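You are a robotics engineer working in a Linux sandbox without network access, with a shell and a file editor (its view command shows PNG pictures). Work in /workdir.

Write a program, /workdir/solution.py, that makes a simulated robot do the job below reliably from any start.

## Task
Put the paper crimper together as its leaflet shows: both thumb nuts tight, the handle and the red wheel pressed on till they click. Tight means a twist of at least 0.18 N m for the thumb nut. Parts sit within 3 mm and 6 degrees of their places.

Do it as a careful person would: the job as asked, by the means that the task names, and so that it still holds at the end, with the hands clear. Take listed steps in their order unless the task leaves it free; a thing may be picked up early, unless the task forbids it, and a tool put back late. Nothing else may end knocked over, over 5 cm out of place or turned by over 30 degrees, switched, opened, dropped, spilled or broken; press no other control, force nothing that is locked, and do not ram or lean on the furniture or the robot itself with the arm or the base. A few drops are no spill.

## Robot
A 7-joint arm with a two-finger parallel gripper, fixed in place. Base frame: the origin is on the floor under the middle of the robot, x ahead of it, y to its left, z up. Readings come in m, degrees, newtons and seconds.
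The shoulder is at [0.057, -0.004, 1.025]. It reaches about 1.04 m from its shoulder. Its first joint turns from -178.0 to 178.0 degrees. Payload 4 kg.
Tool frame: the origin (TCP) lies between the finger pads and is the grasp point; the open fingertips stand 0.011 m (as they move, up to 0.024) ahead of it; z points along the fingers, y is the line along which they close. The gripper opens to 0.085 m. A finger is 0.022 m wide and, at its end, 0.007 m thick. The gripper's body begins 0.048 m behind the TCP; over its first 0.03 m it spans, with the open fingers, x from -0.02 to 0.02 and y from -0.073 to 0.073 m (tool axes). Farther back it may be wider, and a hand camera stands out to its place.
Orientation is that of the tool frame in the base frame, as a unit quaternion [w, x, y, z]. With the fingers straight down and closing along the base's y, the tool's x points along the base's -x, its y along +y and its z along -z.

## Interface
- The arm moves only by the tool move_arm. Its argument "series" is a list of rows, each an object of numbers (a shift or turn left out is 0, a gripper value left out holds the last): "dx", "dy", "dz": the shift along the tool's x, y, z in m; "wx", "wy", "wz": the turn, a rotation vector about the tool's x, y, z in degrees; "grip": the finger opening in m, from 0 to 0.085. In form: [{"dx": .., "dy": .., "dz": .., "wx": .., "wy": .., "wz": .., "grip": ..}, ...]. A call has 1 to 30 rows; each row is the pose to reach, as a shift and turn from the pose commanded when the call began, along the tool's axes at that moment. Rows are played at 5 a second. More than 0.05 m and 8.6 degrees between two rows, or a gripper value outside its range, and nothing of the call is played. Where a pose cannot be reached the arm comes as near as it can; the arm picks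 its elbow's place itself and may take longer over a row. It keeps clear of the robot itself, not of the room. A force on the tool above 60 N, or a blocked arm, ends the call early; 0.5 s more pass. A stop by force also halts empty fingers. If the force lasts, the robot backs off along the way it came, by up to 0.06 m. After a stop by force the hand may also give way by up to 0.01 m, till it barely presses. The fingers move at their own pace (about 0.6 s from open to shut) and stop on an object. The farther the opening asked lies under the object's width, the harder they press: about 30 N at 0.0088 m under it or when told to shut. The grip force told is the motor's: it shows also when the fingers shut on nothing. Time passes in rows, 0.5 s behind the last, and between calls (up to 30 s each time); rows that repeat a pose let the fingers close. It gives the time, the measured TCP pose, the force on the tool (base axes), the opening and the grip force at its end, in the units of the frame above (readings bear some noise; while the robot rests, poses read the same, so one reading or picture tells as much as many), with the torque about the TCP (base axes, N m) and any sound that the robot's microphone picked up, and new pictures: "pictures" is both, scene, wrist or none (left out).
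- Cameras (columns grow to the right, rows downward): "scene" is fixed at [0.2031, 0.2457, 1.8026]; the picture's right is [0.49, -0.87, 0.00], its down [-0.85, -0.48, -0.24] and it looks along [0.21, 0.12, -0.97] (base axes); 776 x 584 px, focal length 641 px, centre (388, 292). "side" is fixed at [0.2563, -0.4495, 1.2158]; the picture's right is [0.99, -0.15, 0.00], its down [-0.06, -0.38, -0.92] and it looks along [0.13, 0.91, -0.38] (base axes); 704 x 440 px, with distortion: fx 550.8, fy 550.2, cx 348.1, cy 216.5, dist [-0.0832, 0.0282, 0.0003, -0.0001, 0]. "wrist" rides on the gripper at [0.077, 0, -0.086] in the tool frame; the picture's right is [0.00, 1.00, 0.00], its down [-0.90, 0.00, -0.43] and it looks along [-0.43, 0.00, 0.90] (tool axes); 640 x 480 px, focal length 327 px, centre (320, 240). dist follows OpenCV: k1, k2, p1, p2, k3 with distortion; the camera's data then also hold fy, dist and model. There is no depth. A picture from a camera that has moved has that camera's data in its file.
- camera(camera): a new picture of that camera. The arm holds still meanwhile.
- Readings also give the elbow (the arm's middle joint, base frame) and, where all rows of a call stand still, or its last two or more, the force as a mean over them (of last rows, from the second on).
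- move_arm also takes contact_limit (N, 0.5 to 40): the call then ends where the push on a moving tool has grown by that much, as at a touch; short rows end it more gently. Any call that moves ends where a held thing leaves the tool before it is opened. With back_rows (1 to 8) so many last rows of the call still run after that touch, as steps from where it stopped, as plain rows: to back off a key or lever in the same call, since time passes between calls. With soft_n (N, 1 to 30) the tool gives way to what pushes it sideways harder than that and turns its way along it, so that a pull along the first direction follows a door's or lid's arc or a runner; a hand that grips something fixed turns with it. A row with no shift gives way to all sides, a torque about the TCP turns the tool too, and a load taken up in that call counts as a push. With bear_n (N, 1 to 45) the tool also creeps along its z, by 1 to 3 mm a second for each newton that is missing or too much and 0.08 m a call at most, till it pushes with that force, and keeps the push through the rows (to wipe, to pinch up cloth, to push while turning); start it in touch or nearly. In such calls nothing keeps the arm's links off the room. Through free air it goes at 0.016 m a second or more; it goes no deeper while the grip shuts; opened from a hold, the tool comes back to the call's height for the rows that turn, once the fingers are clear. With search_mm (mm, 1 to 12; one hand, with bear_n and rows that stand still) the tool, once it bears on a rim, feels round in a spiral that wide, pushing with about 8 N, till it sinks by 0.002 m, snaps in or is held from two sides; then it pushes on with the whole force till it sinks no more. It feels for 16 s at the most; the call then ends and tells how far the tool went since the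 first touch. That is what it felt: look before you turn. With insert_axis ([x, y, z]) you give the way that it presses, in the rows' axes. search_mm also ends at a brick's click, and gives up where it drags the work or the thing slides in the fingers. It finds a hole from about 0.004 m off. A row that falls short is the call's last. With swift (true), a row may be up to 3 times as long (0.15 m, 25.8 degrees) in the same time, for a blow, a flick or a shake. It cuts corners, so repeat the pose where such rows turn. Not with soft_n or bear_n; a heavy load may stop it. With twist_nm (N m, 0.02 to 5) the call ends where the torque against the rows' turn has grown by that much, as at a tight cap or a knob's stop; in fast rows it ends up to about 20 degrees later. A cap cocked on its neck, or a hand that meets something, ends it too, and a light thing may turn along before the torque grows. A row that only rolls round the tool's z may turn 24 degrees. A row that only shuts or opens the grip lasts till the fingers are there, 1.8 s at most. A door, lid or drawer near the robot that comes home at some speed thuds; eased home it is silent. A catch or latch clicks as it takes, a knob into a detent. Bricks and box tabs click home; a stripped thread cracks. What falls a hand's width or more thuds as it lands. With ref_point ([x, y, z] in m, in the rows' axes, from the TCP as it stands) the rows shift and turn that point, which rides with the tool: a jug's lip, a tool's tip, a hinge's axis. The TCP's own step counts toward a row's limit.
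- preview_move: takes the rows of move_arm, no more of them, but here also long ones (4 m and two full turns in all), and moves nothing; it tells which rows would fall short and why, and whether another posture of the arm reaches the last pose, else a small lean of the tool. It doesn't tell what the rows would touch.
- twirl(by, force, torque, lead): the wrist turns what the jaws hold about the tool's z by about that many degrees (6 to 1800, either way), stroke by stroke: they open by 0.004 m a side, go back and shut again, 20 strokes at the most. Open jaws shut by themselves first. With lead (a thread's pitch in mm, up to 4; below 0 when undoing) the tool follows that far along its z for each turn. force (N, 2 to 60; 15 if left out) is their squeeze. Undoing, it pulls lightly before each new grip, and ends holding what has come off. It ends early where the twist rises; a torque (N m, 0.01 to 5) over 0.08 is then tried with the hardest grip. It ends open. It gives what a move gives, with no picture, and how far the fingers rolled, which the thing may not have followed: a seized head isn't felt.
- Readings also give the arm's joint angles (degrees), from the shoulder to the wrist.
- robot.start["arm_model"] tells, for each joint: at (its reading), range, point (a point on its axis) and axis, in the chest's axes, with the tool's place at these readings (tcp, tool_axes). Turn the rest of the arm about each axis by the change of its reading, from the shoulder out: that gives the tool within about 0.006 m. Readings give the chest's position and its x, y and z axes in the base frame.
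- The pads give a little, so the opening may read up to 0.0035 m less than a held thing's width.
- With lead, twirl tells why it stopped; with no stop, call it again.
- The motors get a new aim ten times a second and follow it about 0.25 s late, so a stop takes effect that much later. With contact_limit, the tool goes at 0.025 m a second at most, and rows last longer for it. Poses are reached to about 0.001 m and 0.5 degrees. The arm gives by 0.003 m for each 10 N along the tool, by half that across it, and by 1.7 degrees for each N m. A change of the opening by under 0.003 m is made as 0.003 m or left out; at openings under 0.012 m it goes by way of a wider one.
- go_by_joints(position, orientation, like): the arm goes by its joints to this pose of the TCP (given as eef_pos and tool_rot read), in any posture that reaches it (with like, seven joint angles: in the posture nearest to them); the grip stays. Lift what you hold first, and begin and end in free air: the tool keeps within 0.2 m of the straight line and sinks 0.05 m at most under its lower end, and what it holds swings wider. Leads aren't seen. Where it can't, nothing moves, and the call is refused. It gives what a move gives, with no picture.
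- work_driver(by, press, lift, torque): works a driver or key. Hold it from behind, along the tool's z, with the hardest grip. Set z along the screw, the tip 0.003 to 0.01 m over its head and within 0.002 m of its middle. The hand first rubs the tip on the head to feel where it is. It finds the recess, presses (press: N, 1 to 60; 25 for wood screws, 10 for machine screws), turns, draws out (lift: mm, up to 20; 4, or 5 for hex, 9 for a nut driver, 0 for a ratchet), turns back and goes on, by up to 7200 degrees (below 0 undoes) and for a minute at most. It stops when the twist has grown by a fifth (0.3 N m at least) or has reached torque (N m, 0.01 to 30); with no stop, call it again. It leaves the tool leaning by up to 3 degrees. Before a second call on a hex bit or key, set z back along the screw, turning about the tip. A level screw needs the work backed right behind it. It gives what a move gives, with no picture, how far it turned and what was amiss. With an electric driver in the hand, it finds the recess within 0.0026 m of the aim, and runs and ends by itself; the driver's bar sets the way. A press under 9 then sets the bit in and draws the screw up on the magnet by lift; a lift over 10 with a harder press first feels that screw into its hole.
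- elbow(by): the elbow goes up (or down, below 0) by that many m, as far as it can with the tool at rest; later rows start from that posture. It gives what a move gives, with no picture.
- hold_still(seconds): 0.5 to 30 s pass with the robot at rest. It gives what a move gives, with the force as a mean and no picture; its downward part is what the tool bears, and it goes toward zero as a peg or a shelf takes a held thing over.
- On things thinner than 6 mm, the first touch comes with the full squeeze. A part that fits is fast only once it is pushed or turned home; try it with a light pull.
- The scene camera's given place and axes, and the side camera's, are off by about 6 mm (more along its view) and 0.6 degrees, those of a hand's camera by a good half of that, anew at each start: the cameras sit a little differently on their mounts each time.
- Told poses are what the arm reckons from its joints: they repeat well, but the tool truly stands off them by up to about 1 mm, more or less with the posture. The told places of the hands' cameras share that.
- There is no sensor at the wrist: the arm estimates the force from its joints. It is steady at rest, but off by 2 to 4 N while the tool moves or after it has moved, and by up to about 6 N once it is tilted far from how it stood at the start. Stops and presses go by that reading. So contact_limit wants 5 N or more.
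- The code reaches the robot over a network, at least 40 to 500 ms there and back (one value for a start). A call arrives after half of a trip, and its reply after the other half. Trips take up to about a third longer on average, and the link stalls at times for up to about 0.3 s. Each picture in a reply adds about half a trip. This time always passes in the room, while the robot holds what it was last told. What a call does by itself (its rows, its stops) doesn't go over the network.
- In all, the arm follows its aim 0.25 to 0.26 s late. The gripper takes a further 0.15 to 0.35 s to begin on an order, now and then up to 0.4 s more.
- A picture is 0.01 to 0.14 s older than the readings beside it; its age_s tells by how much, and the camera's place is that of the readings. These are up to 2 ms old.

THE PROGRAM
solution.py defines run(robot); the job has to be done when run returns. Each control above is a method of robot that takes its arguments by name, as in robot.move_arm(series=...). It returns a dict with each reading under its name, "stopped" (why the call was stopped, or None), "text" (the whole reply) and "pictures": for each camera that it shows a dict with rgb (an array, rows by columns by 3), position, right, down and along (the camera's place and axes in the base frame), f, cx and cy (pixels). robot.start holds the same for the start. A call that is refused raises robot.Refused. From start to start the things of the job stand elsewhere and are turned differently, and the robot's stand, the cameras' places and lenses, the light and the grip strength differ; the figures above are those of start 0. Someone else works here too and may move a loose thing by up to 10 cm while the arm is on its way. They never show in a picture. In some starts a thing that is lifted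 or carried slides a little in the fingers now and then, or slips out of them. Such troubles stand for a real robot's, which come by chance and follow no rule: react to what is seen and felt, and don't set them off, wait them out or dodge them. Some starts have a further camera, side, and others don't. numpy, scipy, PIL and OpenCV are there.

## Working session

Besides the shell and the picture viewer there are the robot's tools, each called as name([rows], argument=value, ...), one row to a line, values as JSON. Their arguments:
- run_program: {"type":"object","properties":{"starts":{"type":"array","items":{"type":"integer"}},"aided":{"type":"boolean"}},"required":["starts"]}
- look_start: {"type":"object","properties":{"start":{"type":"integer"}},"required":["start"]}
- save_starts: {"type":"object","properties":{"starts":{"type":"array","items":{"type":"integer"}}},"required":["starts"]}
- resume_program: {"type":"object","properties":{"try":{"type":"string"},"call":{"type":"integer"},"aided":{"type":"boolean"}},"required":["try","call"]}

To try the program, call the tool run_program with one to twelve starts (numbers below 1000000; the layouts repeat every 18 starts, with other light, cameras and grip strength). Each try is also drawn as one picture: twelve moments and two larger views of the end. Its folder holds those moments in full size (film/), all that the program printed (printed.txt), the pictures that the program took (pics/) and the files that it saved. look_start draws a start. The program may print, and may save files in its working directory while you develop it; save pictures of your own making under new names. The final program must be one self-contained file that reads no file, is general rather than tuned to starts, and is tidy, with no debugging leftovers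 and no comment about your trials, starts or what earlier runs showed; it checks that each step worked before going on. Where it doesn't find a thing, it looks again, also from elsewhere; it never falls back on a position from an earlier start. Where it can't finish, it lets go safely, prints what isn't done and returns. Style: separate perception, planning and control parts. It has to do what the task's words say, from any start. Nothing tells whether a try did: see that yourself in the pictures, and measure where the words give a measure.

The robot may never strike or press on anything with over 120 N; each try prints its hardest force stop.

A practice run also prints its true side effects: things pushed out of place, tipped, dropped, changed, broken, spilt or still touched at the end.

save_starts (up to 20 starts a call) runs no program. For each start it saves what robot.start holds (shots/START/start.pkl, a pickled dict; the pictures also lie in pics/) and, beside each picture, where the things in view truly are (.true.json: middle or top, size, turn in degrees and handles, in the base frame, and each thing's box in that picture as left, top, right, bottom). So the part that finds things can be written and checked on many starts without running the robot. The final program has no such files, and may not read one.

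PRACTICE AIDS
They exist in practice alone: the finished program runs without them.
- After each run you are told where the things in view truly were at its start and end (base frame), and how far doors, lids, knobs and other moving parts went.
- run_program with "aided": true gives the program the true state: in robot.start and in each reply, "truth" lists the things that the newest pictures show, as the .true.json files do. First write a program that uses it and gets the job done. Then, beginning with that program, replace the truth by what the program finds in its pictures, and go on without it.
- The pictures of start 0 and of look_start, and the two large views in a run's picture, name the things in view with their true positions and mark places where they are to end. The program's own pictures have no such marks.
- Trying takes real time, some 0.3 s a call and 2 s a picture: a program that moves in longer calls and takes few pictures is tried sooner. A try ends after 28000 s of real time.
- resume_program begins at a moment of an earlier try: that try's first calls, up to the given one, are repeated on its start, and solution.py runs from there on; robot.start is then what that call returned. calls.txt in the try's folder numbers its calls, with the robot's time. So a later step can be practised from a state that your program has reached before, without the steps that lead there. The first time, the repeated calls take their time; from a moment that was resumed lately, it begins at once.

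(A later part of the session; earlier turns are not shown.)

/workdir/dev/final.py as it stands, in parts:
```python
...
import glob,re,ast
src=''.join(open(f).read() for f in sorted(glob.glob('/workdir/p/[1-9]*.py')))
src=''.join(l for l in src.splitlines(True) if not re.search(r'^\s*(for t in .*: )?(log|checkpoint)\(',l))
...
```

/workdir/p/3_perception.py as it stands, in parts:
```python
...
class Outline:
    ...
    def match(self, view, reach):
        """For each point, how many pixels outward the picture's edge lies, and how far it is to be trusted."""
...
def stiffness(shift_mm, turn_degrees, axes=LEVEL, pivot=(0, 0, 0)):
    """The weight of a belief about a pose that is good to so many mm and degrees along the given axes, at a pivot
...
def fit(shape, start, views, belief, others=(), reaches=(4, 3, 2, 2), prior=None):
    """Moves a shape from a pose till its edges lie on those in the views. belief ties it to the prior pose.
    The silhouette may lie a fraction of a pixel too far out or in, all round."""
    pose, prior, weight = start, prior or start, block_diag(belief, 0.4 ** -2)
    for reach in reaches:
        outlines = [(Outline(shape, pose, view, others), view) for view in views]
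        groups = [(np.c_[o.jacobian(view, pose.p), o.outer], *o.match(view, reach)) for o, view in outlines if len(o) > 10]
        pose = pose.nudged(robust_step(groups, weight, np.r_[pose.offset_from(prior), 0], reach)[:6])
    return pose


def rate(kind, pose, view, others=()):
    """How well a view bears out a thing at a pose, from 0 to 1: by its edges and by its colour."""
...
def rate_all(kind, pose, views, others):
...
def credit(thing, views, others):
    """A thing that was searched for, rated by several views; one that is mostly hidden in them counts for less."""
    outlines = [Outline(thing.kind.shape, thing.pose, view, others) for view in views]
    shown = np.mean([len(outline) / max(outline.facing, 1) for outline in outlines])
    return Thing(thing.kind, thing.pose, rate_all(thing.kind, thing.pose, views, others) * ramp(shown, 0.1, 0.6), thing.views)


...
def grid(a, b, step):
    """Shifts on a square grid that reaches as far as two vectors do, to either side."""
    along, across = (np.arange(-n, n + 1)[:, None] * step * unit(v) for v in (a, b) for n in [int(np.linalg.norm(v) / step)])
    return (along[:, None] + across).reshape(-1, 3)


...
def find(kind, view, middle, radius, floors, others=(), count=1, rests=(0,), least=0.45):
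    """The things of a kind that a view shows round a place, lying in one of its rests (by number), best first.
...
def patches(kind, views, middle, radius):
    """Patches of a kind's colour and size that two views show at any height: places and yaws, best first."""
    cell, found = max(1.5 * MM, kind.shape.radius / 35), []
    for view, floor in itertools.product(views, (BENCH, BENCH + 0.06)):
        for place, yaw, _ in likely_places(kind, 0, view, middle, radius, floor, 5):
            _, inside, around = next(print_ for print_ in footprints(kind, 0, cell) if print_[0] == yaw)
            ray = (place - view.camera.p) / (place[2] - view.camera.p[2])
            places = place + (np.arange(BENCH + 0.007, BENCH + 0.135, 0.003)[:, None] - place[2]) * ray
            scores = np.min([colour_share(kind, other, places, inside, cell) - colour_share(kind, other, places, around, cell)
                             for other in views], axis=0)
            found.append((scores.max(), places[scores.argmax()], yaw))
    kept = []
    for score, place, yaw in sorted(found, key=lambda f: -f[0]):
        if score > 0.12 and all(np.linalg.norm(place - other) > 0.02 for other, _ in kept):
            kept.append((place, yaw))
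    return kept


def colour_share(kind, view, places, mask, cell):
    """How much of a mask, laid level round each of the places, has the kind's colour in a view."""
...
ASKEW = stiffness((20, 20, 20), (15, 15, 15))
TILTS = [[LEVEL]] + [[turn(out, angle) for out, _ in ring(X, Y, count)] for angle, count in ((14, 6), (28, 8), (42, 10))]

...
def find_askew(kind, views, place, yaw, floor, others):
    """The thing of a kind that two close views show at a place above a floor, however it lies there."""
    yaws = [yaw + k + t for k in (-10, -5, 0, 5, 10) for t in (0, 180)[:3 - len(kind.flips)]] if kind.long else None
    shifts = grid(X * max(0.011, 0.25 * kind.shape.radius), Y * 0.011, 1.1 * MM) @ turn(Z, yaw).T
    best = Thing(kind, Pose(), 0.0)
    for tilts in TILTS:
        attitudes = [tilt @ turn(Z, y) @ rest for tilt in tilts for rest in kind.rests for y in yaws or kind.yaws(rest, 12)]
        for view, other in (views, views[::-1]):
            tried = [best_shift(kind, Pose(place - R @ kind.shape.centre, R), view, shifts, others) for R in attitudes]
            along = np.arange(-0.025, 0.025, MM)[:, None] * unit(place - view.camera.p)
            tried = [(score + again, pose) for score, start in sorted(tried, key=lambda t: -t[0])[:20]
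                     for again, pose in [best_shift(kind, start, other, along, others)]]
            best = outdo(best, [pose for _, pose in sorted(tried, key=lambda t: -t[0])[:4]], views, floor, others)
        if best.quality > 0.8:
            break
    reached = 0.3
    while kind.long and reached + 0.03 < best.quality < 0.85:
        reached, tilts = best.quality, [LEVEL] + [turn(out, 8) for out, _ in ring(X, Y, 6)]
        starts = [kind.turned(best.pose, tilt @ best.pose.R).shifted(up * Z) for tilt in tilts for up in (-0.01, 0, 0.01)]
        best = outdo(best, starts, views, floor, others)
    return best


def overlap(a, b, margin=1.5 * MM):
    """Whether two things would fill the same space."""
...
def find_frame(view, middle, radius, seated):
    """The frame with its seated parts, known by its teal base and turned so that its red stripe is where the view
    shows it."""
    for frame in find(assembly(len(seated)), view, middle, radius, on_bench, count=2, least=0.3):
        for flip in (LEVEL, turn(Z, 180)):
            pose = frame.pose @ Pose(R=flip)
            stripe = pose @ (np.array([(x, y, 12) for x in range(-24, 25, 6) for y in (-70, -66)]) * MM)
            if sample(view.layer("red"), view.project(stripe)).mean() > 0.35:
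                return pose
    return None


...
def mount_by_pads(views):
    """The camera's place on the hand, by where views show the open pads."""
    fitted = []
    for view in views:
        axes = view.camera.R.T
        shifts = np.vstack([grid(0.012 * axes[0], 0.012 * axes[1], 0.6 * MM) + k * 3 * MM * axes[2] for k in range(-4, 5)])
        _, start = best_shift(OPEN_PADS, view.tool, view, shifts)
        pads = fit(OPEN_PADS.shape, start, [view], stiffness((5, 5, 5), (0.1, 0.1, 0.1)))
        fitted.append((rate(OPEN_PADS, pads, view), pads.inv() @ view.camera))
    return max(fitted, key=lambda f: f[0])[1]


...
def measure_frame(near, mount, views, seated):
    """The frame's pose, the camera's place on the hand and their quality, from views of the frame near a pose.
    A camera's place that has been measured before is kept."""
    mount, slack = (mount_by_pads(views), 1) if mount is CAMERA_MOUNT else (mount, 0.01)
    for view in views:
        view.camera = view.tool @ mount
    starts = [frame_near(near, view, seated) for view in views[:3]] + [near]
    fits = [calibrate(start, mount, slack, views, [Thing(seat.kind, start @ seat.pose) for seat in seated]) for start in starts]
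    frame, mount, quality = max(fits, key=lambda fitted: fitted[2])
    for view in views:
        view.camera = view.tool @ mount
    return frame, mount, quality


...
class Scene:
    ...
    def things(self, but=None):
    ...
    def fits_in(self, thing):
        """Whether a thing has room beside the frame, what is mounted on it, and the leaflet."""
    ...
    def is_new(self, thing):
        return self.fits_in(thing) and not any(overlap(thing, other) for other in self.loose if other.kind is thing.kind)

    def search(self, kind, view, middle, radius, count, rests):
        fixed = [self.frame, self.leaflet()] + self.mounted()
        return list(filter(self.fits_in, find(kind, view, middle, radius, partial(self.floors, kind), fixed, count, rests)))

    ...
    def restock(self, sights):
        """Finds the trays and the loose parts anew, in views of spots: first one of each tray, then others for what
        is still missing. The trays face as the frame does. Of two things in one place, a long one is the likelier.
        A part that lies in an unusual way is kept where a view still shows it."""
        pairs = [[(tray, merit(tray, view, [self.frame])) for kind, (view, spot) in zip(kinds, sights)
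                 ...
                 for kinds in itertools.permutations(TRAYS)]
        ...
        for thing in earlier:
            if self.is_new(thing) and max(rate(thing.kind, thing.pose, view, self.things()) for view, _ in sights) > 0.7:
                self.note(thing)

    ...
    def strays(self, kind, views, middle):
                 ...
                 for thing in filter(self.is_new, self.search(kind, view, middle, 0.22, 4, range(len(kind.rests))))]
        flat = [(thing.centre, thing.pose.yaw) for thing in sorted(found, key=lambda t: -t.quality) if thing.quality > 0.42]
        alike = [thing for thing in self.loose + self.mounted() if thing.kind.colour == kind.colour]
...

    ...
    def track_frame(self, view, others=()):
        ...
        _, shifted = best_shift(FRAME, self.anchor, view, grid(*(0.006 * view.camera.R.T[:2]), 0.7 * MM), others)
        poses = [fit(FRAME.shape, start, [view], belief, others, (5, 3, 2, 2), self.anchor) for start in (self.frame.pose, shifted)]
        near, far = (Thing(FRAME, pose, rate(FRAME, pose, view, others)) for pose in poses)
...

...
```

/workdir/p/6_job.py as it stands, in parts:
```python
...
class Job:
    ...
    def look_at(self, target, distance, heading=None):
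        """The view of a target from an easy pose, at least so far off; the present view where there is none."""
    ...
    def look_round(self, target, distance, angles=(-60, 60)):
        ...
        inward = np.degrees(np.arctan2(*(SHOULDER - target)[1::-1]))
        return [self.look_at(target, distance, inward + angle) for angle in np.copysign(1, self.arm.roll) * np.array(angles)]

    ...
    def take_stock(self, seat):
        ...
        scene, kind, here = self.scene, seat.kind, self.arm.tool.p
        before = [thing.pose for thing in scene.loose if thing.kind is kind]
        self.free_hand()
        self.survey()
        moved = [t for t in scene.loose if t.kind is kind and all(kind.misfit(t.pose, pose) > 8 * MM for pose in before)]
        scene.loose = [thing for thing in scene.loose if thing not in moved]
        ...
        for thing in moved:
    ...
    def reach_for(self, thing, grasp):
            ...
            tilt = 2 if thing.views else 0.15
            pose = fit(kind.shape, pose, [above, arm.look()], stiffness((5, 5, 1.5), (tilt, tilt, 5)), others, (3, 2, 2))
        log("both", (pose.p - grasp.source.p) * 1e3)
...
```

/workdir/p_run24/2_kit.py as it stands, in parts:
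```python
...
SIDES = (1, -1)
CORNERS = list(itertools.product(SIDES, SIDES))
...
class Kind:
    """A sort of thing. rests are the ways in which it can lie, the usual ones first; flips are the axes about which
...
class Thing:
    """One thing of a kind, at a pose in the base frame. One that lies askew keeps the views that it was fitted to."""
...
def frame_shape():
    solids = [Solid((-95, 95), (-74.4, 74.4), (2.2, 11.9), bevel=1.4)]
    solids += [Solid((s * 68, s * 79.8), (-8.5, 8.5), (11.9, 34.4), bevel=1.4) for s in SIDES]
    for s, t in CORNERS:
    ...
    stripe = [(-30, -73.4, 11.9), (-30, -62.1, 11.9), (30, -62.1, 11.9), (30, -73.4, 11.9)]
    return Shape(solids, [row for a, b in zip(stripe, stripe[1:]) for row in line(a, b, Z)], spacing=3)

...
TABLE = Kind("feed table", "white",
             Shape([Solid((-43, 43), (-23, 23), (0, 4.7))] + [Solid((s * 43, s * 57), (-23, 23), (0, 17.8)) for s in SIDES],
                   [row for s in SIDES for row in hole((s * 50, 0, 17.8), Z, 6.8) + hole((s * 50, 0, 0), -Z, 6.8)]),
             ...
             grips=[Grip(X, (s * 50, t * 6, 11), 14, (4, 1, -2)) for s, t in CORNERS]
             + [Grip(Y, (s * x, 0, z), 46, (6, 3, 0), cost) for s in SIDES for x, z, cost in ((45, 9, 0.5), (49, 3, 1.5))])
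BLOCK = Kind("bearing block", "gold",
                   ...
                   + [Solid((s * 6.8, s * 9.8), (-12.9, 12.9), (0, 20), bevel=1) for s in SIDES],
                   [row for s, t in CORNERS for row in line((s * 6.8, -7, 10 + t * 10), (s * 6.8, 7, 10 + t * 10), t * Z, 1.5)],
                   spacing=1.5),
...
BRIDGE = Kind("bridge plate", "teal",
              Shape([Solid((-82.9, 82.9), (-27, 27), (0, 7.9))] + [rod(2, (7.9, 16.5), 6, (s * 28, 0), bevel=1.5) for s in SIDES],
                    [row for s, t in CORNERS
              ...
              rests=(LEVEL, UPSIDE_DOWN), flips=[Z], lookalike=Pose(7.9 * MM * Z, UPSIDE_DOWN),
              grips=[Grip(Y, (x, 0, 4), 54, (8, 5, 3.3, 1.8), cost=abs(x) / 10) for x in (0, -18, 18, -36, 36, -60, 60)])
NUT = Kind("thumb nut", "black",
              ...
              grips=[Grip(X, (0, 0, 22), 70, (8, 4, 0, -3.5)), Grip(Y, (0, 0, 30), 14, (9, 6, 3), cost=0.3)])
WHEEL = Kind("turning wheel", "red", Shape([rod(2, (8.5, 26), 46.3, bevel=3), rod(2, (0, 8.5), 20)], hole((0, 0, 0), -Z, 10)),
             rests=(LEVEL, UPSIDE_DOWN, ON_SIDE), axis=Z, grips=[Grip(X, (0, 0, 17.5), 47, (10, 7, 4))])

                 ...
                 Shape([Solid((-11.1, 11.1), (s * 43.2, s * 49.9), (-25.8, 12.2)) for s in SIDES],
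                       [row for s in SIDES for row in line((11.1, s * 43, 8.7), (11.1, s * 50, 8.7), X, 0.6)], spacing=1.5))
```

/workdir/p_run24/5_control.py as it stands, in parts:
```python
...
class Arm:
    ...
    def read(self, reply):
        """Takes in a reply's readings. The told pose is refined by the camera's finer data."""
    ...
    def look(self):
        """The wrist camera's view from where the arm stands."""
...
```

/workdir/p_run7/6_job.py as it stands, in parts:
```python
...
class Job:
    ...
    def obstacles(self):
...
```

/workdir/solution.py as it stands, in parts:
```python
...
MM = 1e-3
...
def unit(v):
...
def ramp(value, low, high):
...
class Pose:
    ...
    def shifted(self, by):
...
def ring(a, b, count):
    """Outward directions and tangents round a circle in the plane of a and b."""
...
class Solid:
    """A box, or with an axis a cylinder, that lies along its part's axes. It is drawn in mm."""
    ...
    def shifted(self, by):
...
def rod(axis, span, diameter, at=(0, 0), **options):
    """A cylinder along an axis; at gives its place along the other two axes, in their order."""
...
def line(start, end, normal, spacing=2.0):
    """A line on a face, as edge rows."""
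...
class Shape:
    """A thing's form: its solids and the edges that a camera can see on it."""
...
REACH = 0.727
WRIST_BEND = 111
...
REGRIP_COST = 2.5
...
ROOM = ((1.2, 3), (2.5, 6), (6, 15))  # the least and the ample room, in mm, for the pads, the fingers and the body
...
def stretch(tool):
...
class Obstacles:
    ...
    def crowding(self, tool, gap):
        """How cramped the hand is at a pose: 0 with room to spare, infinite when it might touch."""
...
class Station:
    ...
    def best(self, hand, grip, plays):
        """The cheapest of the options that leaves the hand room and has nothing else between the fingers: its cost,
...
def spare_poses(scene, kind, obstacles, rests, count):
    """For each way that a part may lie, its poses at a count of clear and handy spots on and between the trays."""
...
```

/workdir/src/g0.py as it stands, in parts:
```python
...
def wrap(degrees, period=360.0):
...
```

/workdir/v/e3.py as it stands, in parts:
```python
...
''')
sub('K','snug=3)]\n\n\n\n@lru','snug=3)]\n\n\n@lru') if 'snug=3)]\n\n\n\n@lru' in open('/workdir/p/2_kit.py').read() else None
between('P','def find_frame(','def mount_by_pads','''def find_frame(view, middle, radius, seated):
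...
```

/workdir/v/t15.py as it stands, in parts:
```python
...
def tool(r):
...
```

```bash
cd /workdir; cp solution.py /tmp/before.py; cat > /tmp/wrap.py <<'E'
import re
def sub(f,old,new):
    p='/workdir/p/'+f; s=open(p).read(); assert s.count(old)==1,(f,old,s.count(old)); open(p,'w').write(s.replace(old,new))
def brk(f,old,at,indent):
    assert old.count(at)>=1,(old,at)
    i=old.rindex(at); sub(f,old,old[:i].rstrip()+'\n'+' '*indent+old[i:])
K,P,L,C,J='2_kit.py','3_perception.py','4_planning.py','5_control.py','6_job.py'
brk(K,'Shape([Solid((-43, 43), (-23, 23), (0, 4.7))] + [Solid(','+ [Solid(',19)
brk(K,'(6, 3, 0), cost) for s in SIDES for x, z, cost in','for s in SIDES',16)
brk(K,'[row for s, t in CORNERS for row in line((s * 6.8','for row in',20)
brk(K,'(0, 7.9))] + [rod(2, (7.9, 16.5)','+ [rod',20)
brk(K,'cost=abs(x) / 10) for x in (0, -18','for x in',21)
sub(K,'''WHEEL = Kind("turning wheel", "red", Shape(''','''WHEEL = Kind("turning wheel", "red",\n             Shape(''')
brk(K,'X, 0.6)], spacing=1.5))','spacing',23)
brk(P,'*o.match(view, reach)) for o, view in outlines','for o, view',18)
sub(P,'''    return Thing(thing.kind, thing.pose, rate_all(thing.kind, thing.pose, views, others) * ramp(shown, 0.1, 0.6), thing.views)''',
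'''    quality = rate_all(thing.kind, thing.pose, views, others) * ramp(shown, 0.1, 0.6)
    return Thing(thing.kind, thing.pose, quality, thing.views)''')
brk(P,'* step * unit(v) for v in (a, b)','for v in',21)
brk(P,'places, inside, cell) - colour_share(kind, other, places, around, cell)','- colour_share',29)
sub(P,'''around, cell)
                             for other in views], axis=0)''','''around, cell) for other in views], axis=0)''')
brk(P,'ring(X, Y, count)] for angle, count in','for angle',21)
brk(P,'@ rest for tilt in tilts for rest in kind.rests','for tilt',21)
brk(P,'.shifted(up * Z) for tilt in tilts for up','for tilt',18)
brk(P,'k * 3 * MM * axes[2] for k in range(-4, 5)','for k',28)
brk(P,'for seat in seated]) for start in starts]','for start',12)
sub(P,'''        return self.fits_in(thing) and not any(overlap(thing, other) for other in self.loose if other.kind is thing.kind)''',
'''        alike = [other for other in self.loose if other.kind is thing.kind]
        return self.fits_in(thing) and not any(overlap(thing, other) for other in alike)''')
sub(P,'''        return list(filter(self.fits_in, find(kind, view, middle, radius, partial(self.floors, kind), fixed, count, rests)))''',
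'''        found = find(kind, view, middle, radius, partial(self.floors, kind), fixed, count, rests)
        return list(filter(self.fits_in, found))''')
sub(P,'''            if self.is_new(thing) and max(rate(thing.kind, thing.pose, view, self.things()) for view, _ in sights) > 0.7:''',
'''            ratings = (rate(thing.kind, thing.pose, view, self.things()) for view, _ in sights)
            if self.is_new(thing) and max(ratings) > 0.7:''')
brk(P,'key=lambda t: -t.quality) if thing.quality > 0.42]','if thing',16)
brk(P,'(5, 3, 2, 2), self.anchor) for start in','for start',17)
brk(J,'self.look_at(target, distance, inward + angle) for angle in','for angle',16)
brk(J,'moved = [t for t in scene.loose if t.kind is kind and all(','if t.kind',17)
sub(J,'''            pose = fit(kind.shape, pose, [above, arm.look()], stiffness((5, 5, 1.5), (tilt, tilt, 5)), others, (3, 2, 2))''',
'''            belief = stiffness((5, 5, 1.5), (tilt, tilt, 5))
            pose = fit(kind.shape, pose, [above, arm.look()], belief, others, (3, 2, 2))''')
E
python3 /tmp/wrap.py; cat p/4_planning.py
```

```text
# ======================================================================================================================
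# Planning
# ======================================================================================================================

SHOULDER = np.array([0.06, 0, 1.025])
UPPER_ARM, FOREARM, WRIST_TO_TCP = 0.4208, 0.3144, 0.3095
REACH = 0.727
WRIST_BEND = 111
LOOKOUT_HEIGHT = 1.1
REGRIP_COST = 2.5
PROP_ANGLE = 75
ROOM = ((1.2, 3), (2.5, 6), (6, 15))  # the least and the ample room, in mm, for the pads, the fingers and the body
TIGHT_ROOM = ((0.5, 3), (-1, 6), (3, 15))
CORNER_HOLDS = [(2, 3, 1.5), (5, 7, 1.5), (1.5, 7, 2.5)]  # bite and offset from the pads' middle in mm, and cost
FINGERS_DOWN = turn(Y, 180)


def joint_angles(tool):
    """The joints' angles for a tool pose, with the elbow upright."""
    wrist = tool.p - WRIST_TO_TCP * tool.R[:, 2] - SHOULDER
    span = min(np.linalg.norm(wrist), REACH)
    base = np.arctan2(wrist[1], wrist[0])
    elbow = np.arccos(np.clip((span ** 2 - UPPER_ARM ** 2 - FOREARM ** 2) / (2 * UPPER_ARM * FOREARM), -1, 1))
    shoulder = (np.arctan2(np.hypot(*wrist[:2]), wrist[2])
                - np.arctan2(FOREARM * np.sin(elbow), UPPER_ARM + FOREARM * np.cos(elbow)))
    cb, sb, cp, sp = np.cos(base), np.sin(base), np.cos(shoulder + elbow), np.sin(shoulder + elbow)
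    rest = np.array([[cb * cp, sb * cp, -sp], [-sb, cb, 0], [cb * sp, sb * sp, cp]]) @ tool.R
    return np.degrees([base, shoulder, 0, elbow, -np.arctan2(rest[1, 2], rest[0, 2]),
                       np.arccos(np.clip(rest[2, 2], -1, 1)), -np.arctan2(-rest[2, 1], rest[2, 0])])


def attitude(q):
    """The tool's rotation at these joint angles."""
    return turn(Z, q[0]) @ turn(Y, q[1] + q[3]) @ turn(Z, -q[4]) @ turn(Y, q[5]) @ turn(Z, 180 - q[6])


def stretch(tool):
    return np.linalg.norm(tool.p - WRIST_TO_TCP * tool.R[:, 2] - SHOULDER)


def lean(tool):
    return np.degrees(np.arccos(np.clip(-tool.R[2, 2], -1, 1)))


def strain(tool):
    """How awkward a pose is for the arm: 0 when it is easy, infinite when it is beyond it."""
    if lean(tool) > 67 or stretch(tool) > REACH:
        return np.inf
    q = np.abs(joint_angles(tool))
    if q[3] > 141 or not 12 < q[5] < WRIST_BEND or q[4] > 120 or q[6] > 166:
        return np.inf
    return (2 * ramp(stretch(tool), 0.69, REACH) + ramp(q[3], 122, 141) + 2 * ramp(-q[5], -28, -10) + ramp(q[5], 100, WRIST_BEND)
            + 3 * ramp(q[4], 70, 120) + 1.5 * ramp(q[6], 125, 166) + 0.2 * q[6] / 180)


def within_reach(tool):
    """The pose, drawn in toward the shoulder as far as the arm's length asks."""
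    wrist = tool.p - WRIST_TO_TCP * tool.R[:, 2] - SHOULDER
    excess = np.hypot(*wrist[:2]) - np.sqrt(max((REACH + 2 * MM) ** 2 - wrist[2] ** 2, 0.01))
    return tool.shifted(-max(excess, 0) * unit(wrist * (1, 1, 0)))


def passable(tool):
    """The pose, changed as far as the arm's length and the bend of its wrist ask."""
    for _ in range(2):
        q = joint_angles(tool)
        q[5] = min(q[5], WRIST_BEND + 1)
        tool = Pose(tool.p, attitude(q))
    return within_reach(tool)


class Obstacles:
    """The things that the hand has to keep clear of, as points on their surfaces."""
    CELL = 0.005

    def __init__(self, scene, but=None, room=ROOM):
        self.room = room
        things = scene.things(but) + [scene.leaflet()] if scene.frame else []
        spacings = [(12 if thing.kind is LEAFLET else 5 if thing.kind in TRAYS else 3) * MM for thing in things]
        self.clouds = [SHOULDER[None]] + [t.pose @ t.kind.bulk.skin(spacing) for t, spacing in zip(things, spacings)]
        self.middles = np.array([(cloud.min(0) + cloud.max(0)) / 2 for cloud in self.clouds])
        self.radii = np.array([np.linalg.norm(np.ptp(cloud, axis=0)) / 2 for cloud in self.clouds])

    def plus(self, thing):
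        """These obstacles and one more."""
        more = copy.copy(self)
        more.clouds = self.clouds + [thing.pose @ thing.kind.shape.skin(3 * MM)]
        more.middles, more.radii = np.vstack([self.middles, thing.centre]), np.r_[self.radii, thing.kind.shape.radius]
        return more

    def clearance(self, shape, pose, enough):
        """How far a shape at a pose stays from the obstacles and the bench; no more than enough is told."""
        corners = pose @ shape.corners
        low, high = corners.min(0) - enough, corners.max(0) + enough
        gaps = np.linalg.norm(self.middles - np.clip(self.middles, low, high), axis=1)
        least = min(enough, corners[:, 2].min() - BENCH)
        for index in np.flatnonzero(gaps < self.radii):
            cloud = self.clouds[index]
            near = cloud[((cloud > low) & (cloud < high)).all(1)]
            if len(near):
                least = min(least, shape.distance(pose.inv() @ near).min())
        return least

    def crowding(self, tool, gap):
        """How cramped the hand is at a pose: 0 with room to spare, infinite when it might touch."""
        cost = 0
        for shape, (least, enough) in zip(hand_shapes(round(gap / MM)), self.room):
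            room = self.clearance(shape, tool, enough * MM) / MM
            if room < least:
                return np.inf
            cost += ramp(-room, -enough, -least)
        return cost

    def heights(self, margin):
        """A map of the highest point within a margin of each cell, over 2.4 m round the robot."""
        points = np.vstack(self.clouds)
        tops = np.full((480, 480), BENCH, np.float32)
        np.maximum.at(tops, self.cells(points), points[:, 2])
        return cv2.dilate(tops, np.ones((2 * int(margin / self.CELL) + 1,) * 2, np.uint8))

    def cells(self, points):
        return tuple(np.clip(np.round(points[..., axis] / self.CELL).astype(int) + 240, 0, 479) for axis in (0, 1))


def lookout(azimuth, roll):
    """A pose high over the bench, with the wrist camera looking outward and the last joint on the side of roll."""
    joints = np.array([azimuth, 0, 0, 90, 0, 90, np.copysign(140, roll)])
    return Pose(turn(Z, azimuth) @ (0.42, 0, LOOKOUT_HEIGHT), attitude(joints))


def route(start, roll, goal, obstacles, gap, load=None):
    """Waypoints from one pose to another, over the obstacles, with the wrist turning as its joints allow. roll is
    the last joint's angle at the start, and load the held thing, in the tool frame."""
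    points = np.vstack([shape.skin(0.012) for shape in hand_shapes(round(gap / MM))]
                       + ([load.pose @ load.kind.shape.skin(0.008)] if load else []))
    tops, steps = obstacles.heights(0.02), np.linspace(0, 1, 31)
    first, last = joint_angles(start), joint_angles(goal)
    first[6] += 360 * round((roll - first[6]) / 360)
    poses = [Pose(start.p + t * (goal.p - start.p), attitude(first + t * (last - first))) for t in steps]
    poses[0], poses[-1] = start, goal
    lift = np.zeros(len(steps))
    for _ in range(2):
        lifted = [passable(pose.shifted(up * Z)) @ points for pose, up in zip(poses, lift)]
        lift = roof(np.maximum(lift + [(tops[obstacles.cells(p)] - p[:, 2]).max() + 0.018 for p in lifted], 0))
    return [start] + [passable(pose.shifted(up * Z)) for pose, up in zip(poses, lift)] + [goal]


def roof(values):
    """The lowest line over the values that has no dip."""
    top, at = values.copy(), np.arange(len(values))
    for i, j in itertools.combinations(at, 2):
        top[i:j + 1] = np.maximum(top[i:j + 1], np.interp(at[i:j + 1], (i, j), (values[i], values[j])))
    return top


def viewpoint(target, distance, roll, obstacles, heading=None):
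    """An easy tool pose from which the wrist camera has a target clear of the fingers, along a heading if given."""
    options = []
    for yaw in range(0, 360, 15) if heading is None else heading + np.arange(-45, 46, 15):
        for tilt in (0, -15, 15, -30, 30):
            R = turn(Z, yaw) @ turn(Y, -tilt) @ FINGERS_DOWN
            pose = Pose(target - R @ (CAMERA_MOUNT @ (distance * (Z - 0.17 * Y))), R)
            detour = abs(joint_angles(pose)[6] - roll) / 120 if heading is None else abs(yaw - heading) / 20
            options.append((strain(pose) + abs(tilt) / 15 + detour, pose))
    for cost, pose in sorted(options, key=lambda option: option[0]):
        if cost < np.inf and obstacles.crowding(pose.shifted(-0.02 * Z), FULL_OPENING) < 1:
            return pose
    return None


class Grasp:
    """How a part is moved: by which grip, with the tool where in the part's own frame, from which pose to which
    (each as the twin that suits the hand), and with what opening the fingers come up to it. A direct grasp takes it
    to its seat; a guided one takes up a part that is already on its way in; one that props the part on its end
    also tells the flat pose that it is then lowered to."""

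    def __init__(self, grip, hand, source, target, back, gap, cost):
        self.grip, self.hand, self.source, self.target = grip, hand, source, target
        self.back, self.gap, self.cost = back, gap, cost
        self.direct, self.guided, self.flat = True, False, None


@lru_cache(maxsize=None)
def hand_poses(kind, cornered):
    """Every way to hold a part: the grip, the tool's pose in the part's frame, and a cost. The pads' corners let a
    leaning hand get at a low part."""
    ways = []
    for grip in kind.grips:
        across = np.roll(grip.closing, 1)
        rolled_alike = kind.axis is not None and abs(kind.axis @ grip.closing) > 0.5
        holds = [(bite, 0, 0.5 * rank) for rank, bite in enumerate(grip.bites)]
        if cornered:
            holds += [(bite * MM, side * aside * MM, cost) for bite, aside, cost in CORNER_HOLDS for side in SIDES]
        for side, angle in itertools.product(SIDES, [0] if rolled_alike else range(0, 360, 15)):
            y, z = side * grip.closing, turn(grip.closing, angle) @ across
            R = np.c_[np.cross(y, z), y, z]
            ways += [(grip, Pose(grip.centre + R @ (aside, 0, bite - fingertip(grip.width)), R), grip.cost + cost)
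                     for bite, aside, cost in holds]
    return ways


class Station:
    """One end of a move: a part's pose there, what is round it, where the hand comes from, and the tool poses
    that have been tried before. A part that is propped up there is then laid over to another station."""

    def __init__(self, thing, obstacles, back, upright=False, tried=(), then=None):
        self.kind, self.steady, self.back, self.upright, self.then = thing.kind, thing.steady, back, upright, then or self
        self.tried = [tool for tool in tried if np.linalg.norm(tool.p - thing.centre) < 0.06]
        self.others, self.obstacles = obstacles, obstacles.plus(thing)
        self.twins = [thing.kind.turned(thing.pose, thing.pose.R @ twin) for twin in thing.kind.twins()]
        self.ups = np.array([twin.R[2] for twin in self.twins])
        self.options, self.best = lru_cache(None)(self.options), lru_cache(None)(self.best)

    def options(self, hand):
        """The twins that the arm can serve with the hand placed so on the part, with their costs, easiest first."""
        options = []
        for index in np.flatnonzero(self.ups @ hand.R[:, 2] < (-0.995 if self.upright else -0.2)):
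            tool = self.twins[index] @ hand
            repeats = sum(np.less(tool.distance(other), (5 * MM, 10)).all() for other in self.tried)
            cost = strain(tool) + 1.2 * (lean(tool) / 30) ** 1.5 + 1.5 * repeats
            if cost < np.inf and strain(tool.shifted(self.back)) < np.inf:
                options.append((cost, self.twins[index]))
        return sorted(options, key=lambda option: option[0])

    def best(self, hand, grip, plays):
        """The cheapest of the options that leaves the hand room and has nothing else between the fingers: its cost,
        its twin, and the fingers' opening."""
        best, pads = (np.inf, None, None), hand_shapes(round(grip.width / MM))[0]
        for (cost, twin), (rank, play) in itertools.product(self.options(hand), enumerate(plays)):
            tool, gap = twin @ hand, min(grip.width + 2 * play, FULL_OPENING)
            cost += 0.4 * rank
            for back, opening in ((0, grip.width + 6 * MM), (0, gap), (0.3, gap), (0.6, gap), (1, gap)):
                if cost < best[0]:
                    cost += self.obstacles.crowding(tool.shifted(back * self.back), opening) * (0.5 if back == 0 else 0.1)
            if cost < best[0] and self.others.clearance(pads, tool, MM) >= MM:
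                best = (cost, twin, gap)
        return best


def plan_grasp(source, target, cornered=False):
    """The best grasp that takes a part from one station to another, or None."""
    candidates = []
    for grip, hand, cost in hand_poses(source.kind, cornered and not target.upright):
        picks = source.options(hand)
        places = picks and target.options(hand)
        if places:
            candidates.append((cost + picks[0][0] + places[0][0], cost, grip, hand))
    best = None
    for least, cost, grip, hand in sorted(candidates, key=lambda candidate: candidate[0]):
        if best and least >= best.cost:
            break
        pick_cost, pick, gap = source.best(hand, grip, (9 * MM, 5 * MM) if source.others.room is ROOM else (4 * MM, 2.5 * MM))
        if pick_cost < np.inf:
            place_cost, place, _ = target.best(hand, grip, (4 * MM,))
            if cost + pick_cost + place_cost < (best.cost if best else np.inf):
                best = Grasp(grip, hand, pick, place, source.back, gap, cost + pick_cost + place_cost)
    return best


def loose_station(scene, thing, room=ROOM):
    obstacles = Obstacles(scene, thing, room)
    top = obstacles.heights(0.01)[obstacles.cells(thing.pose @ thing.kind.shape.skin(0.008))].max()
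    return Station(thing, obstacles, max(0.04, top + 0.015 - thing.foot) * Z, tried=scene.gripped)


def seat_station(scene, seat, leaving, short):
    frame = scene.frame.pose
    part = Thing(seat.kind, frame @ seat.pose.shifted(-short * seat.way))
    back = -(seat.travel + 0.015) * frame.R @ seat.way
    return Station(part, Obstacles(scene, but=leaving), back, upright=seat.kind is NUT)


def spare_poses(scene, kind, obstacles, rests, count):
    """For each way that a part may lie, its poses at a count of clear and handy spots on and between the trays."""
    between = Pose(np.mean([tray.pose.p for tray in scene.trays or [scene.frame]], axis=0), scene.frame.pose.R)
    areas = [(tray.pose, BENCH + TRAY_FLOOR) for tray in scene.trays] + [(between, BENCH)]
    spots = np.array([(x, y, floor) for pose, floor in areas for x, y, _ in pose @ grid(0.1 * X, 0.1 * Y, 0.02)])
    tops = [obstacles.heights(margin) for margin in (0.005, 0.02, 0.045)]
    for rest, yaw in [(rest, yaw) for rest in rests for yaw in kind.yaws(rest, 45)]:
        lying = kind.resting(rest, yaw, np.zeros(3), 0)
        cells = obstacles.cells(spots + (lying @ kind.shape.skin(0.008))[:, None])
        touching, near, far = (top[cells].max(0) > spots[:, 2] + 3 * MM for top in tops)
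        costs = 1.0 * near + 0.06 * far + 0.1 * (spots[:, 2] == BENCH) + np.abs(np.hypot(*spots.T[:2]) - 0.55)
        costs[touching] = np.inf
        for _ in range(count):
            if costs.min() < np.inf:
                spot = spots[costs.argmin()]
                costs[np.linalg.norm(spots - spot, axis=1) < 0.07] = np.inf
                yield lying.shifted(spot)


def spare_stations(scene, thing, count):
    """The ways to lay a part down for a new grip, each at a count of spots. A plate that lies on its back is turned
    over by way of one end."""
    kind, obstacles = thing.kind, Obstacles(scene, but=thing)

    def stations(rests, spots):
        return [Station(Thing(kind, pose), obstacles, 0.04 * Z) for pose in spare_poses(scene, kind, obstacles, rests, spots)]

    def propped(flat, side):
        end = Pose(side * kind.shape.corners[:, 0].max() * X)
        pose = flat.twins[0] @ end @ Pose(R=turn(Y, side * PROP_ANGLE)) @ end.inv()
        return Station(Thing(kind, pose), obstacles, 0.04 * Z, then=flat)

    if kind in (TABLE, BRIDGE) and thing.pose.R[2, 2] < -0.5:
        return stations([UPSIDE_DOWN], 4) + [propped(flat, side) for flat in stations([LEVEL], count) for side in SIDES]
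    return stations(kind.rests, count)


def laying_over(tool, load):
    """The tool poses that lower a load, propped on one end, nearly onto its face. The load swings between the pads,
    and once it is under way the hand comes upright."""
    part = tool @ load.pose
    foot = min(part @ load.kind.shape.corners, key=lambda corner: corner[2])
    pivot = part @ load.grasp.grip.centre
    lowering, righting = (Rotation.from_matrix(swing(a, b)) for a, b in ((part.R[:, 2], Z), (tool.R[:, 2], -Z)))
    turns = [(lowering ** share, righting ** ramp(share, 0.3, 0.9)) for share in np.linspace(0.1, 0.9, 9)]
    return [Pose(foot + lowered.apply(pivot - foot) + righted.apply(tool.p - pivot), righted.as_matrix() @ tool.R)
            for lowered, righted in turns]


def plan_push(scene, thing, seat):
    """The grasp that takes a part which stands in its guide all the way home, or None."""
    station = seat_station(scene, seat, thing, 0)
    grasp = plan_grasp(station, station)
    if grasp:
        grasp.source, grasp.target, grasp.guided = seat.kind.nearest_twin(thing.pose, grasp.source), grasp.source, True
    return grasp


def variety(ranked):
    """Of stops with their costs, cheapest first, the first few for each way that the part lies there."""
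    rests = [tuple(stop.twins[0].R[2].round()) for _, stop in ranked]
    return [entry for index, entry in enumerate(ranked) if rests[:index].count(rests[index]) < 4]


def plan_chain(source, goal, stops, cornered):
    """The first grasp of the best way from one station to another: directly, or by way of up to three stops."""
    best, ahead = plan_grasp(source, goal, cornered), [(0, goal)]
    for usable, good_enough in (([stop for stop in stops if stop.steady], 4.6 * REGRIP_COST), (stops, np.inf), (stops, 0)):
        legs = [(plan_grasp(stop.then, station, cornered), cost, stop) for stop in usable for cost, station in ahead]
        ahead = sorted(((cost + leg.cost + REGRIP_COST, stop) for leg, cost, stop in legs if leg), key=lambda a: a[0])
        for cost, stop in ahead:
            first = plan_grasp(source, stop, cornered) if not best or cost < best.cost else None
            if first and (not best or cost + first.cost < best.cost):
                best, first.cost, first.direct = first, cost + first.cost, False
                first.flat = None if stop.then is stop else stop.then.twins[0]
        if best and best.cost < good_enough:
            break
        ahead = [(0, goal)] + variety(ahead)
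    return best


def plan_move(scene, thing, seat, regrips):
    """The first grasp of the best way to bring a part to its seat, with new grips on the way if they are allowed."""
    best = scene.in_guide(seat, thing) and plan_push(scene, thing, seat)
    if best:
        return best
    source, goal = loose_station(scene, thing), seat_station(scene, seat, thing, seat.short)
    best = plan_grasp(source, goal)
    if not regrips or best and best.cost < 2 * REGRIP_COST:
        return best
    best = plan_chain(source, goal, spare_stations(scene, thing, 1), cornered=False)
    if best and best.cost < 7 * REGRIP_COST:
        return best
    stops = spare_stations(scene, thing, 3)
    return (plan_chain(source, goal, stops, cornered=True) or best
            or plan_chain(loose_station(scene, thing, TIGHT_ROOM), goal, stops, cornered=True))


def hover_pose(grasp, kind, obstacles):
    """The pose over a grasp, or a little aside, from which the wrist camera has most of the part in its picture."""
    above = (grasp.source @ grasp.hand).shifted(grasp.back)
    shifts = [aside * unit(above.R[:, 0] * (1, 1, 0)) + up * Z for aside in (0, 0.04, 0.08) for up in 0.03 * np.arange(1, 5)]
    poses = [within_reach(above.shifted(shift)) for shift in shifts]

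    def cut_off(tool):
        points = ((tool @ CAMERA_MOUNT).inv() @ grasp.source) @ kind.shape.skin(0.008)
        return (np.abs(points[:, :2]) > points[:, 2:] * (0.88, 0.63)).any(1).mean()

    clear = [tool for tool in poses[4:] if strain(tool) + obstacles.crowding(tool, grasp.gap) < np.inf]
    return min(poses[:4] + clear, key=cut_off)
```

```bash
cd /workdir; cat p/5_control.py
```

```text
# ======================================================================================================================
# Control
# ======================================================================================================================

ROWS_A_SECOND = 5
OUT_OF_REACH = "out of reach"


class Setback(Exception):
    """A step went wrong in a way that another attempt may mend."""


def paced(waypoints, stride):
    """Poses along the waypoints, one for each row, that start and end gently."""
    legs = [max(shift / stride, twist / 8) for shift, twist in map(Pose.distance, waypoints[1:], waypoints)]
    marks = np.r_[0, np.cumsum(legs)]
    count = int(np.ceil(marks[-1])) + 2
    speeds = np.minimum(3, np.minimum(np.arange(1, count + 1), np.arange(count, 0, -1)))
    poses = []
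    for mark in np.cumsum(speeds) / speeds.sum() * marks[-1]:
        leg = min(np.searchsorted(marks, mark, side="right"), len(legs)) - 1
        share = (mark - marks[leg]) / max(legs[leg], 1e-9)
        poses.append(waypoints[leg].nudged(share * waypoints[leg + 1].offset_from(waypoints[leg])))
    return poses


class Arm:
    """The arm, its fingers, its camera, the part that it holds, and whether that part has been fastened."""

    def __init__(self, robot):
        self.robot, self.mount, self.load, self.fastened, self.bias = robot, CAMERA_MOUNT, None, False, np.zeros(3)
        self.read(robot.start)

    def read(self, reply):
        """Takes in a reply's readings. The told pose is refined by the camera's finer data."""
        w, x, y, z = reply["tool_rot"]
        self.reply, self.gap, self.force = reply, reply["opening"], np.array(reply["contact_force"])
        self.tool = Pose(reply["eef_pos"] + self.bias, Rotation.from_quat([x, y, z, w]).as_matrix())
        self.view, self.swivel, self.roll = None, reply["joint angles"][2], reply["joint angles"][6]
        for sound in re.findall(r"snap|click|pop", str(reply.get("heard"))):
            self.fastened = sound != "pop"
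        if "wrist" in (reply.get("pictures") or {}):
            self.take(reply["pictures"]["wrist"])
        return reply

    def take(self, picture):
        self.view = View(picture, self.mount, self.gap)
        self.tool, self.bias = self.view.tool, self.view.tool.p - self.reply["eef_pos"]

    def overhead(self):
        """The fixed camera's view."""
        return View(self.robot.camera(camera="scene")["pictures"]["scene"])

    def look(self):
        """The wrist camera's view from where the arm stands."""
        if self.view is None:
            self.take(self.robot.camera(camera="wrist")["pictures"]["wrist"])
        return self.view

    def holding(self):
        return self.load is not None and self.gap > self.load.width - 5 * MM

    def play(self, poses, gap=None, look=False, **options):
        """Plays poses as rows, in as many calls as it takes; tells what stopped the arm, if anything did."""
        origin = self.tool
        for first in range(0, len(poses), 30):
            rows = []
            for pose in poses[first:first + 30]:
                step = (origin.inv() @ pose).offset_from(Pose())
                rows.append(dict(zip(("dx", "dy", "dz", "wx", "wy", "wz"), np.r_[step[:3], np.degrees(step[3:])].tolist())))
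            if gap is not None:
                rows[0]["grip"] = float(np.clip(gap, 0, FULL_OPENING))
            if look and first + 30 >= len(poses):
                options["pictures"] = "wrist"
            reply = self.read(self.robot.move_arm(series=rows, **options))
            if self.load and not self.holding():
                raise Setback(f"the {self.load.kind.name} left the fingers")
            if reply["stopped"] or OUT_OF_REACH in reply["text"]:
                return reply["stopped"] or OUT_OF_REACH
            origin = poses[first + len(rows) - 1]
        return None

    def follow(self, waypoints, gap=None, look=False, stride=0.044):
        """Moves through free air. Where a joint's end stops the arm, it goes on with its elbow raised."""
        for again in (False, True):
            poses = paced([self.tool] + waypoints, stride)
            stop = self.play(poses + poses[-1:] * look, gap, look)
            if not stop or self.tool.distance(waypoints[-1])[0] < 0.006:
                return
            if again or stop != OUT_OF_REACH:
                raise Setback(f"the arm stopped short ({stop})")
            self.raise_elbow()
            nearest = np.argmin([np.dot(self.tool.distance(pose), (1, 0.005)) for pose in waypoints])
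            waypoints = waypoints[nearest + 1:] or waypoints[-1:]

    def raise_elbow(self):
        self.read(self.robot.elbow(by=0.3))
        log("elbow", self.reply["joint angles"])

    def change_posture(self, goal, joints):
        """Goes to a pose by the joints, in the posture nearest to the given angles."""
        x, y, z, w = Rotation.from_matrix(goal.R).as_quat().tolist()
        self.read(self.robot.go_by_joints(position=goal.p.tolist(), orientation=[w, x, y, z], like=joints.tolist()))
        log("posture", self.reply["joint angles"], joints, self.tool.distance(goal))

    def feel(self, legs, limit, look=False):
        """Moves straight to each leg's pose at its speed; tells whether the push on the tool grew by the limit."""
        poses = [self.tool]
        for goal, speed in legs:
            start, (shift, twist) = poses[-1], goal.distance(poses[-1])
            count = int(np.ceil(max(shift * ROWS_A_SECOND / speed, twist / 4, 1)))
            poses += [start.nudged(goal.offset_from(start) * (k + 1) / count) for k in range(count)]
        return self.play(poses[1:], look=look, contact_limit=limit) is not None

    def grip(self, gap, look=False):
        self.play([self.tool] * 2, gap, look)

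    def let_go(self, back, look=False):
        """Opens the fingers a little and draws the hand back."""
        gap, self.load = (self.load.width + 8 * MM if self.holding() else None), None
        self.play([self.tool] * 2 + paced([self.tool, within_reach(self.tool.shifted(back))], 0.025), gap, look)

    def shove(self, by):
        self.play([self.tool.shifted(by * share) for share in (1 / 3, 2 / 3, 1)])

    def press(self, way, depth, force):
        """Pushes along a way, harder step by step, till a click, the depth or the force is reached; then eases off."""
        start, idle, aimed = self.tool.p, self.force, 0
        while not self.fastened and (idle - self.force) @ way < force and (self.tool.p - start) @ way < depth and aimed < 0.04:
            self.shove(3 * MM * way)
            aimed += 3 * MM
            log("press", aimed, (self.tool.p - start) * 1e3, self.force - idle, self.gap)
        self.shove(((self.tool.p - start) @ way - aimed) * way)

    def grope(self, way):
        """Feels round in a spiral for the hole or pin that the held part has missed, and pushes it in."""
        self.play([self.tool] * 3, bear_n=10, search_mm=4, insert_axis=(way @ self.tool.R).tolist())
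        log("grope", self.reply.get("the tool went since the first touch"), self.force)

    def twirl(self, degrees, torque):
        """Screws the nut between the fingers on, or off; tells whether the torque was reached."""
        lead = np.sign(degrees) * THREAD_PITCH_MM
        stop = self.read(self.robot.twirl(by=degrees, lead=float(lead), torque=torque))["stopped"]
        log("twirl", self.tool.p * 1e3, self.gap, self.reply.get("fingers rolled"), self.force)
        if stop and "nothing" in stop:
            raise Setback("the nut isn't between the fingers")
        return bool(stop) and "torque asked" in stop
```

```bash
cd /workdir; cat > /tmp/wrap2.py <<'E'
exec(open('/tmp/wrap.py').read().split("brk(K,'Shape([Solid((-43")[0])
sub(L,'''    return (2 * ramp(stretch(tool), 0.69, REACH) + ramp(q[3], 122, 141) + 2 * ramp(-q[5], -28, -10) + ramp(q[5], 100, WRIST_BEND)
            + 3 * ramp(q[4], 70, 120) + 1.5 * ramp(q[6], 125, 166) + 0.2 * q[6] / 180)''',
'''    return (2 * ramp(stretch(tool), 0.69, REACH) + ramp(q[3], 122, 141) + 2 * ramp(-q[5], -28, -10)
            + ramp(q[5], 100, WRIST_BEND) + 3 * ramp(q[4], 70, 120) + 1.5 * ramp(q[6], 125, 166) + 0.2 * q[6] / 180)''')
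sub(L,'''        self.kind, self.steady, self.back, self.upright, self.then = thing.kind, thing.steady, back, upright, then or self''',
'''        self.kind, self.steady = thing.kind, thing.steady
        self.back, self.upright, self.then = back, upright, then or self''')
sub(L,'''                    cost += self.obstacles.crowding(tool.shifted(back * self.back), opening) * (0.5 if back == 0 else 0.1)''',
'''                    weight = 0.5 if back == 0 else 0.1
                    cost += weight * self.obstacles.crowding(tool.shifted(back * self.back), opening)''')
sub(L,'''        pick_cost, pick, gap = source.best(hand, grip, (9 * MM, 5 * MM) if source.others.room is ROOM else (4 * MM, 2.5 * MM))''',
'''        plays = (9 * MM, 5 * MM) if source.others.room is ROOM else (4 * MM, 2.5 * MM)
        pick_cost, pick, gap = source.best(hand, grip, plays)''')
brk(L,'obstacles, 0.04 * Z) for pose in spare_poses(','for pose',16)
sub(L,'''    for usable, good_enough in (([stop for stop in stops if stop.steady], 4.6 * REGRIP_COST), (stops, np.inf), (stops, 0)):''',
'''    steady = [stop for stop in stops if stop.steady]
    for usable, good_enough in ((steady, 4.6 * REGRIP_COST), (stops, np.inf), (stops, 0)):''')
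brk(L,'+ up * Z for aside in (0, 0.04, 0.08)','for aside',14)
sub(C,'''                rows.append(dict(zip(("dx", "dy", "dz", "wx", "wy", "wz"), np.r_[step[:3], np.degrees(step[3:])].tolist())))''',
'''                rows.append(dict(zip(ROW_KEYS, np.r_[step[:3], np.degrees(step[3:])].tolist())))''')
sub(C,'''ROWS_A_SECOND = 5\n''','''ROWS_A_SECOND = 5\nROW_KEYS = ("dx", "dy", "dz", "wx", "wy", "wz")\n''')
sub(C,'''        while not self.fastened and (idle - self.force) @ way < force and (self.tool.p - start) @ way < depth and aimed < 0.04:''',
'''        while (not self.fastened and (idle - self.force) @ way < force and (self.tool.p - start) @ way < depth
               and aimed < 0.04):''')
E
python3 /tmp/wrap2.py; python3 dev/final.py
python3 - <<'E'
import ast,difflib
a=ast.unparse(ast.parse(open('/tmp/before.py').read())).splitlines(); b=ast.unparse(ast.parse(open('/workdir/solution.py').read())).splitlines()
for l in difflib.unified_diff(a,b,lineterm='',n=0): print(l[:200])
E
python3 -c "import solution"; grep -n -i -E "log\(|checkpoint|open\(|truth|start [0-9]|trial|pickle" solution.py
```

```text
2076 lines; longest 120
unused global _
--- 
+++ 
@@ -561 +561,2 @@
-    return Thing(thing.kind, thing.pose, rate_all(thing.kind, thing.pose, views, others) * ramp(shown, 0.1, 0.6), thing.views)
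+    quality = rate_all(thing.kind, thing.pose, views, others) * ramp(shown, 0.1, 0.6)
+    return Thing(thing.kind, thing.pose, quality, thing.views)
@@ -888 +889,2 @@
-        return self.fits_in(thing) and (not any((overlap(thing, other) for other in self.loose if other.kind is thing.kind)))
+        alike = [other for other in self.loose if other.kind is thing.kind]
+        return self.fits_in(thing) and (not any((overlap(thing, other) for other in alike)))
@@ -892 +894,2 @@
-        return list(filter(self.fits_in, find(kind, view, middle, radius, partial(self.floors, kind), fixed, count, rests)))
+        found = find(kind, view, middle, radius, partial(self.floors, kind), fixed, count, rests)
+        return list(filter(self.fits_in, found))
@@ -915 +918,2 @@
-            if self.is_new(thing) and max((rate(thing.kind, thing.pose, view, self.things()) for view, _ in sights)) > 0.7:
+            ratings = (rate(thing.kind, thing.pose, view, self.things()) for view, _ in sights)
+            if self.is_new(thing) and max(ratings) > 0.7:
@@ -1184 +1188,2 @@
-        self.kind, self.steady, self.back, self.upright, self.then = (thing.kind, thing.steady, back, upright, then or self)
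+        self.kind, self.steady = (thing.kind, thing.steady)
+        self.back, self.upright, self.then = (back, upright, then or self)
@@ -1211 +1216,2 @@
-                    cost += self.obstacles.crowding(tool.shifted(back * self.back), opening) * (0.5 if back == 0 else 0.1)
+                    weight = 0.5 if back == 0 else 0.1
+                    cost += weight * self.obstacles.crowding(tool.shifted(back * self.back), opening)
@@ -1228 +1234,2 @@
-        pick_cost, pick, gap = source.best(hand, grip, (9 * MM, 5 * MM) if source.others.room is ROOM else (4 * MM, 2.5 * MM))
+        plays = (9 * MM, 5 * MM) if source.others.room is ROOM else (4 * MM, 2.5 * MM)
+        pick_cost, pick, gap = source.best(hand, grip, plays)
@@ -1306 +1313,2 @@
-    for usable, good_enough in (([stop for stop in stops if stop.steady], 4.6 * REGRIP_COST), (stops, np.inf), (stops, 0)):
+    steady = [stop for stop in stops if stop.steady]
+    for usable, good_enough in ((steady, 4.6 * REGRIP_COST), (stops, np.inf), (stops, 0)):
@@ -1345,0 +1354 @@
+ROW_KEYS = ('dx', 'dy', 'dz', 'wx', 'wy', 'wz')
@@ -1407 +1416 @@
-                rows.append(dict(zip(('dx', 'dy', 'dz', 'wx', 'wy', 'wz'), np.r_[step[:3], np.degrees(step[3:])].tolist())))
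+                rows.append(dict(zip(ROW_KEYS, np.r_[step[:3], np.degrees(step[3:])].tolist())))
@@ -1628 +1637,2 @@
-            pose = fit(kind.shape, pose, [above, arm.look()], stiffness((5, 5, 1.5), (tilt, tilt, 5)), others, (3, 2, 2))
+            belief = stiffness((5, 5, 1.5), (tilt, tilt, 5))
+            pose = fit(kind.shape, pose, [above, arm.look()], belief, others, (3, 2, 2))
556:    r, g, b = np.moveaxis(np.log(image + 8), 2, 0)
```

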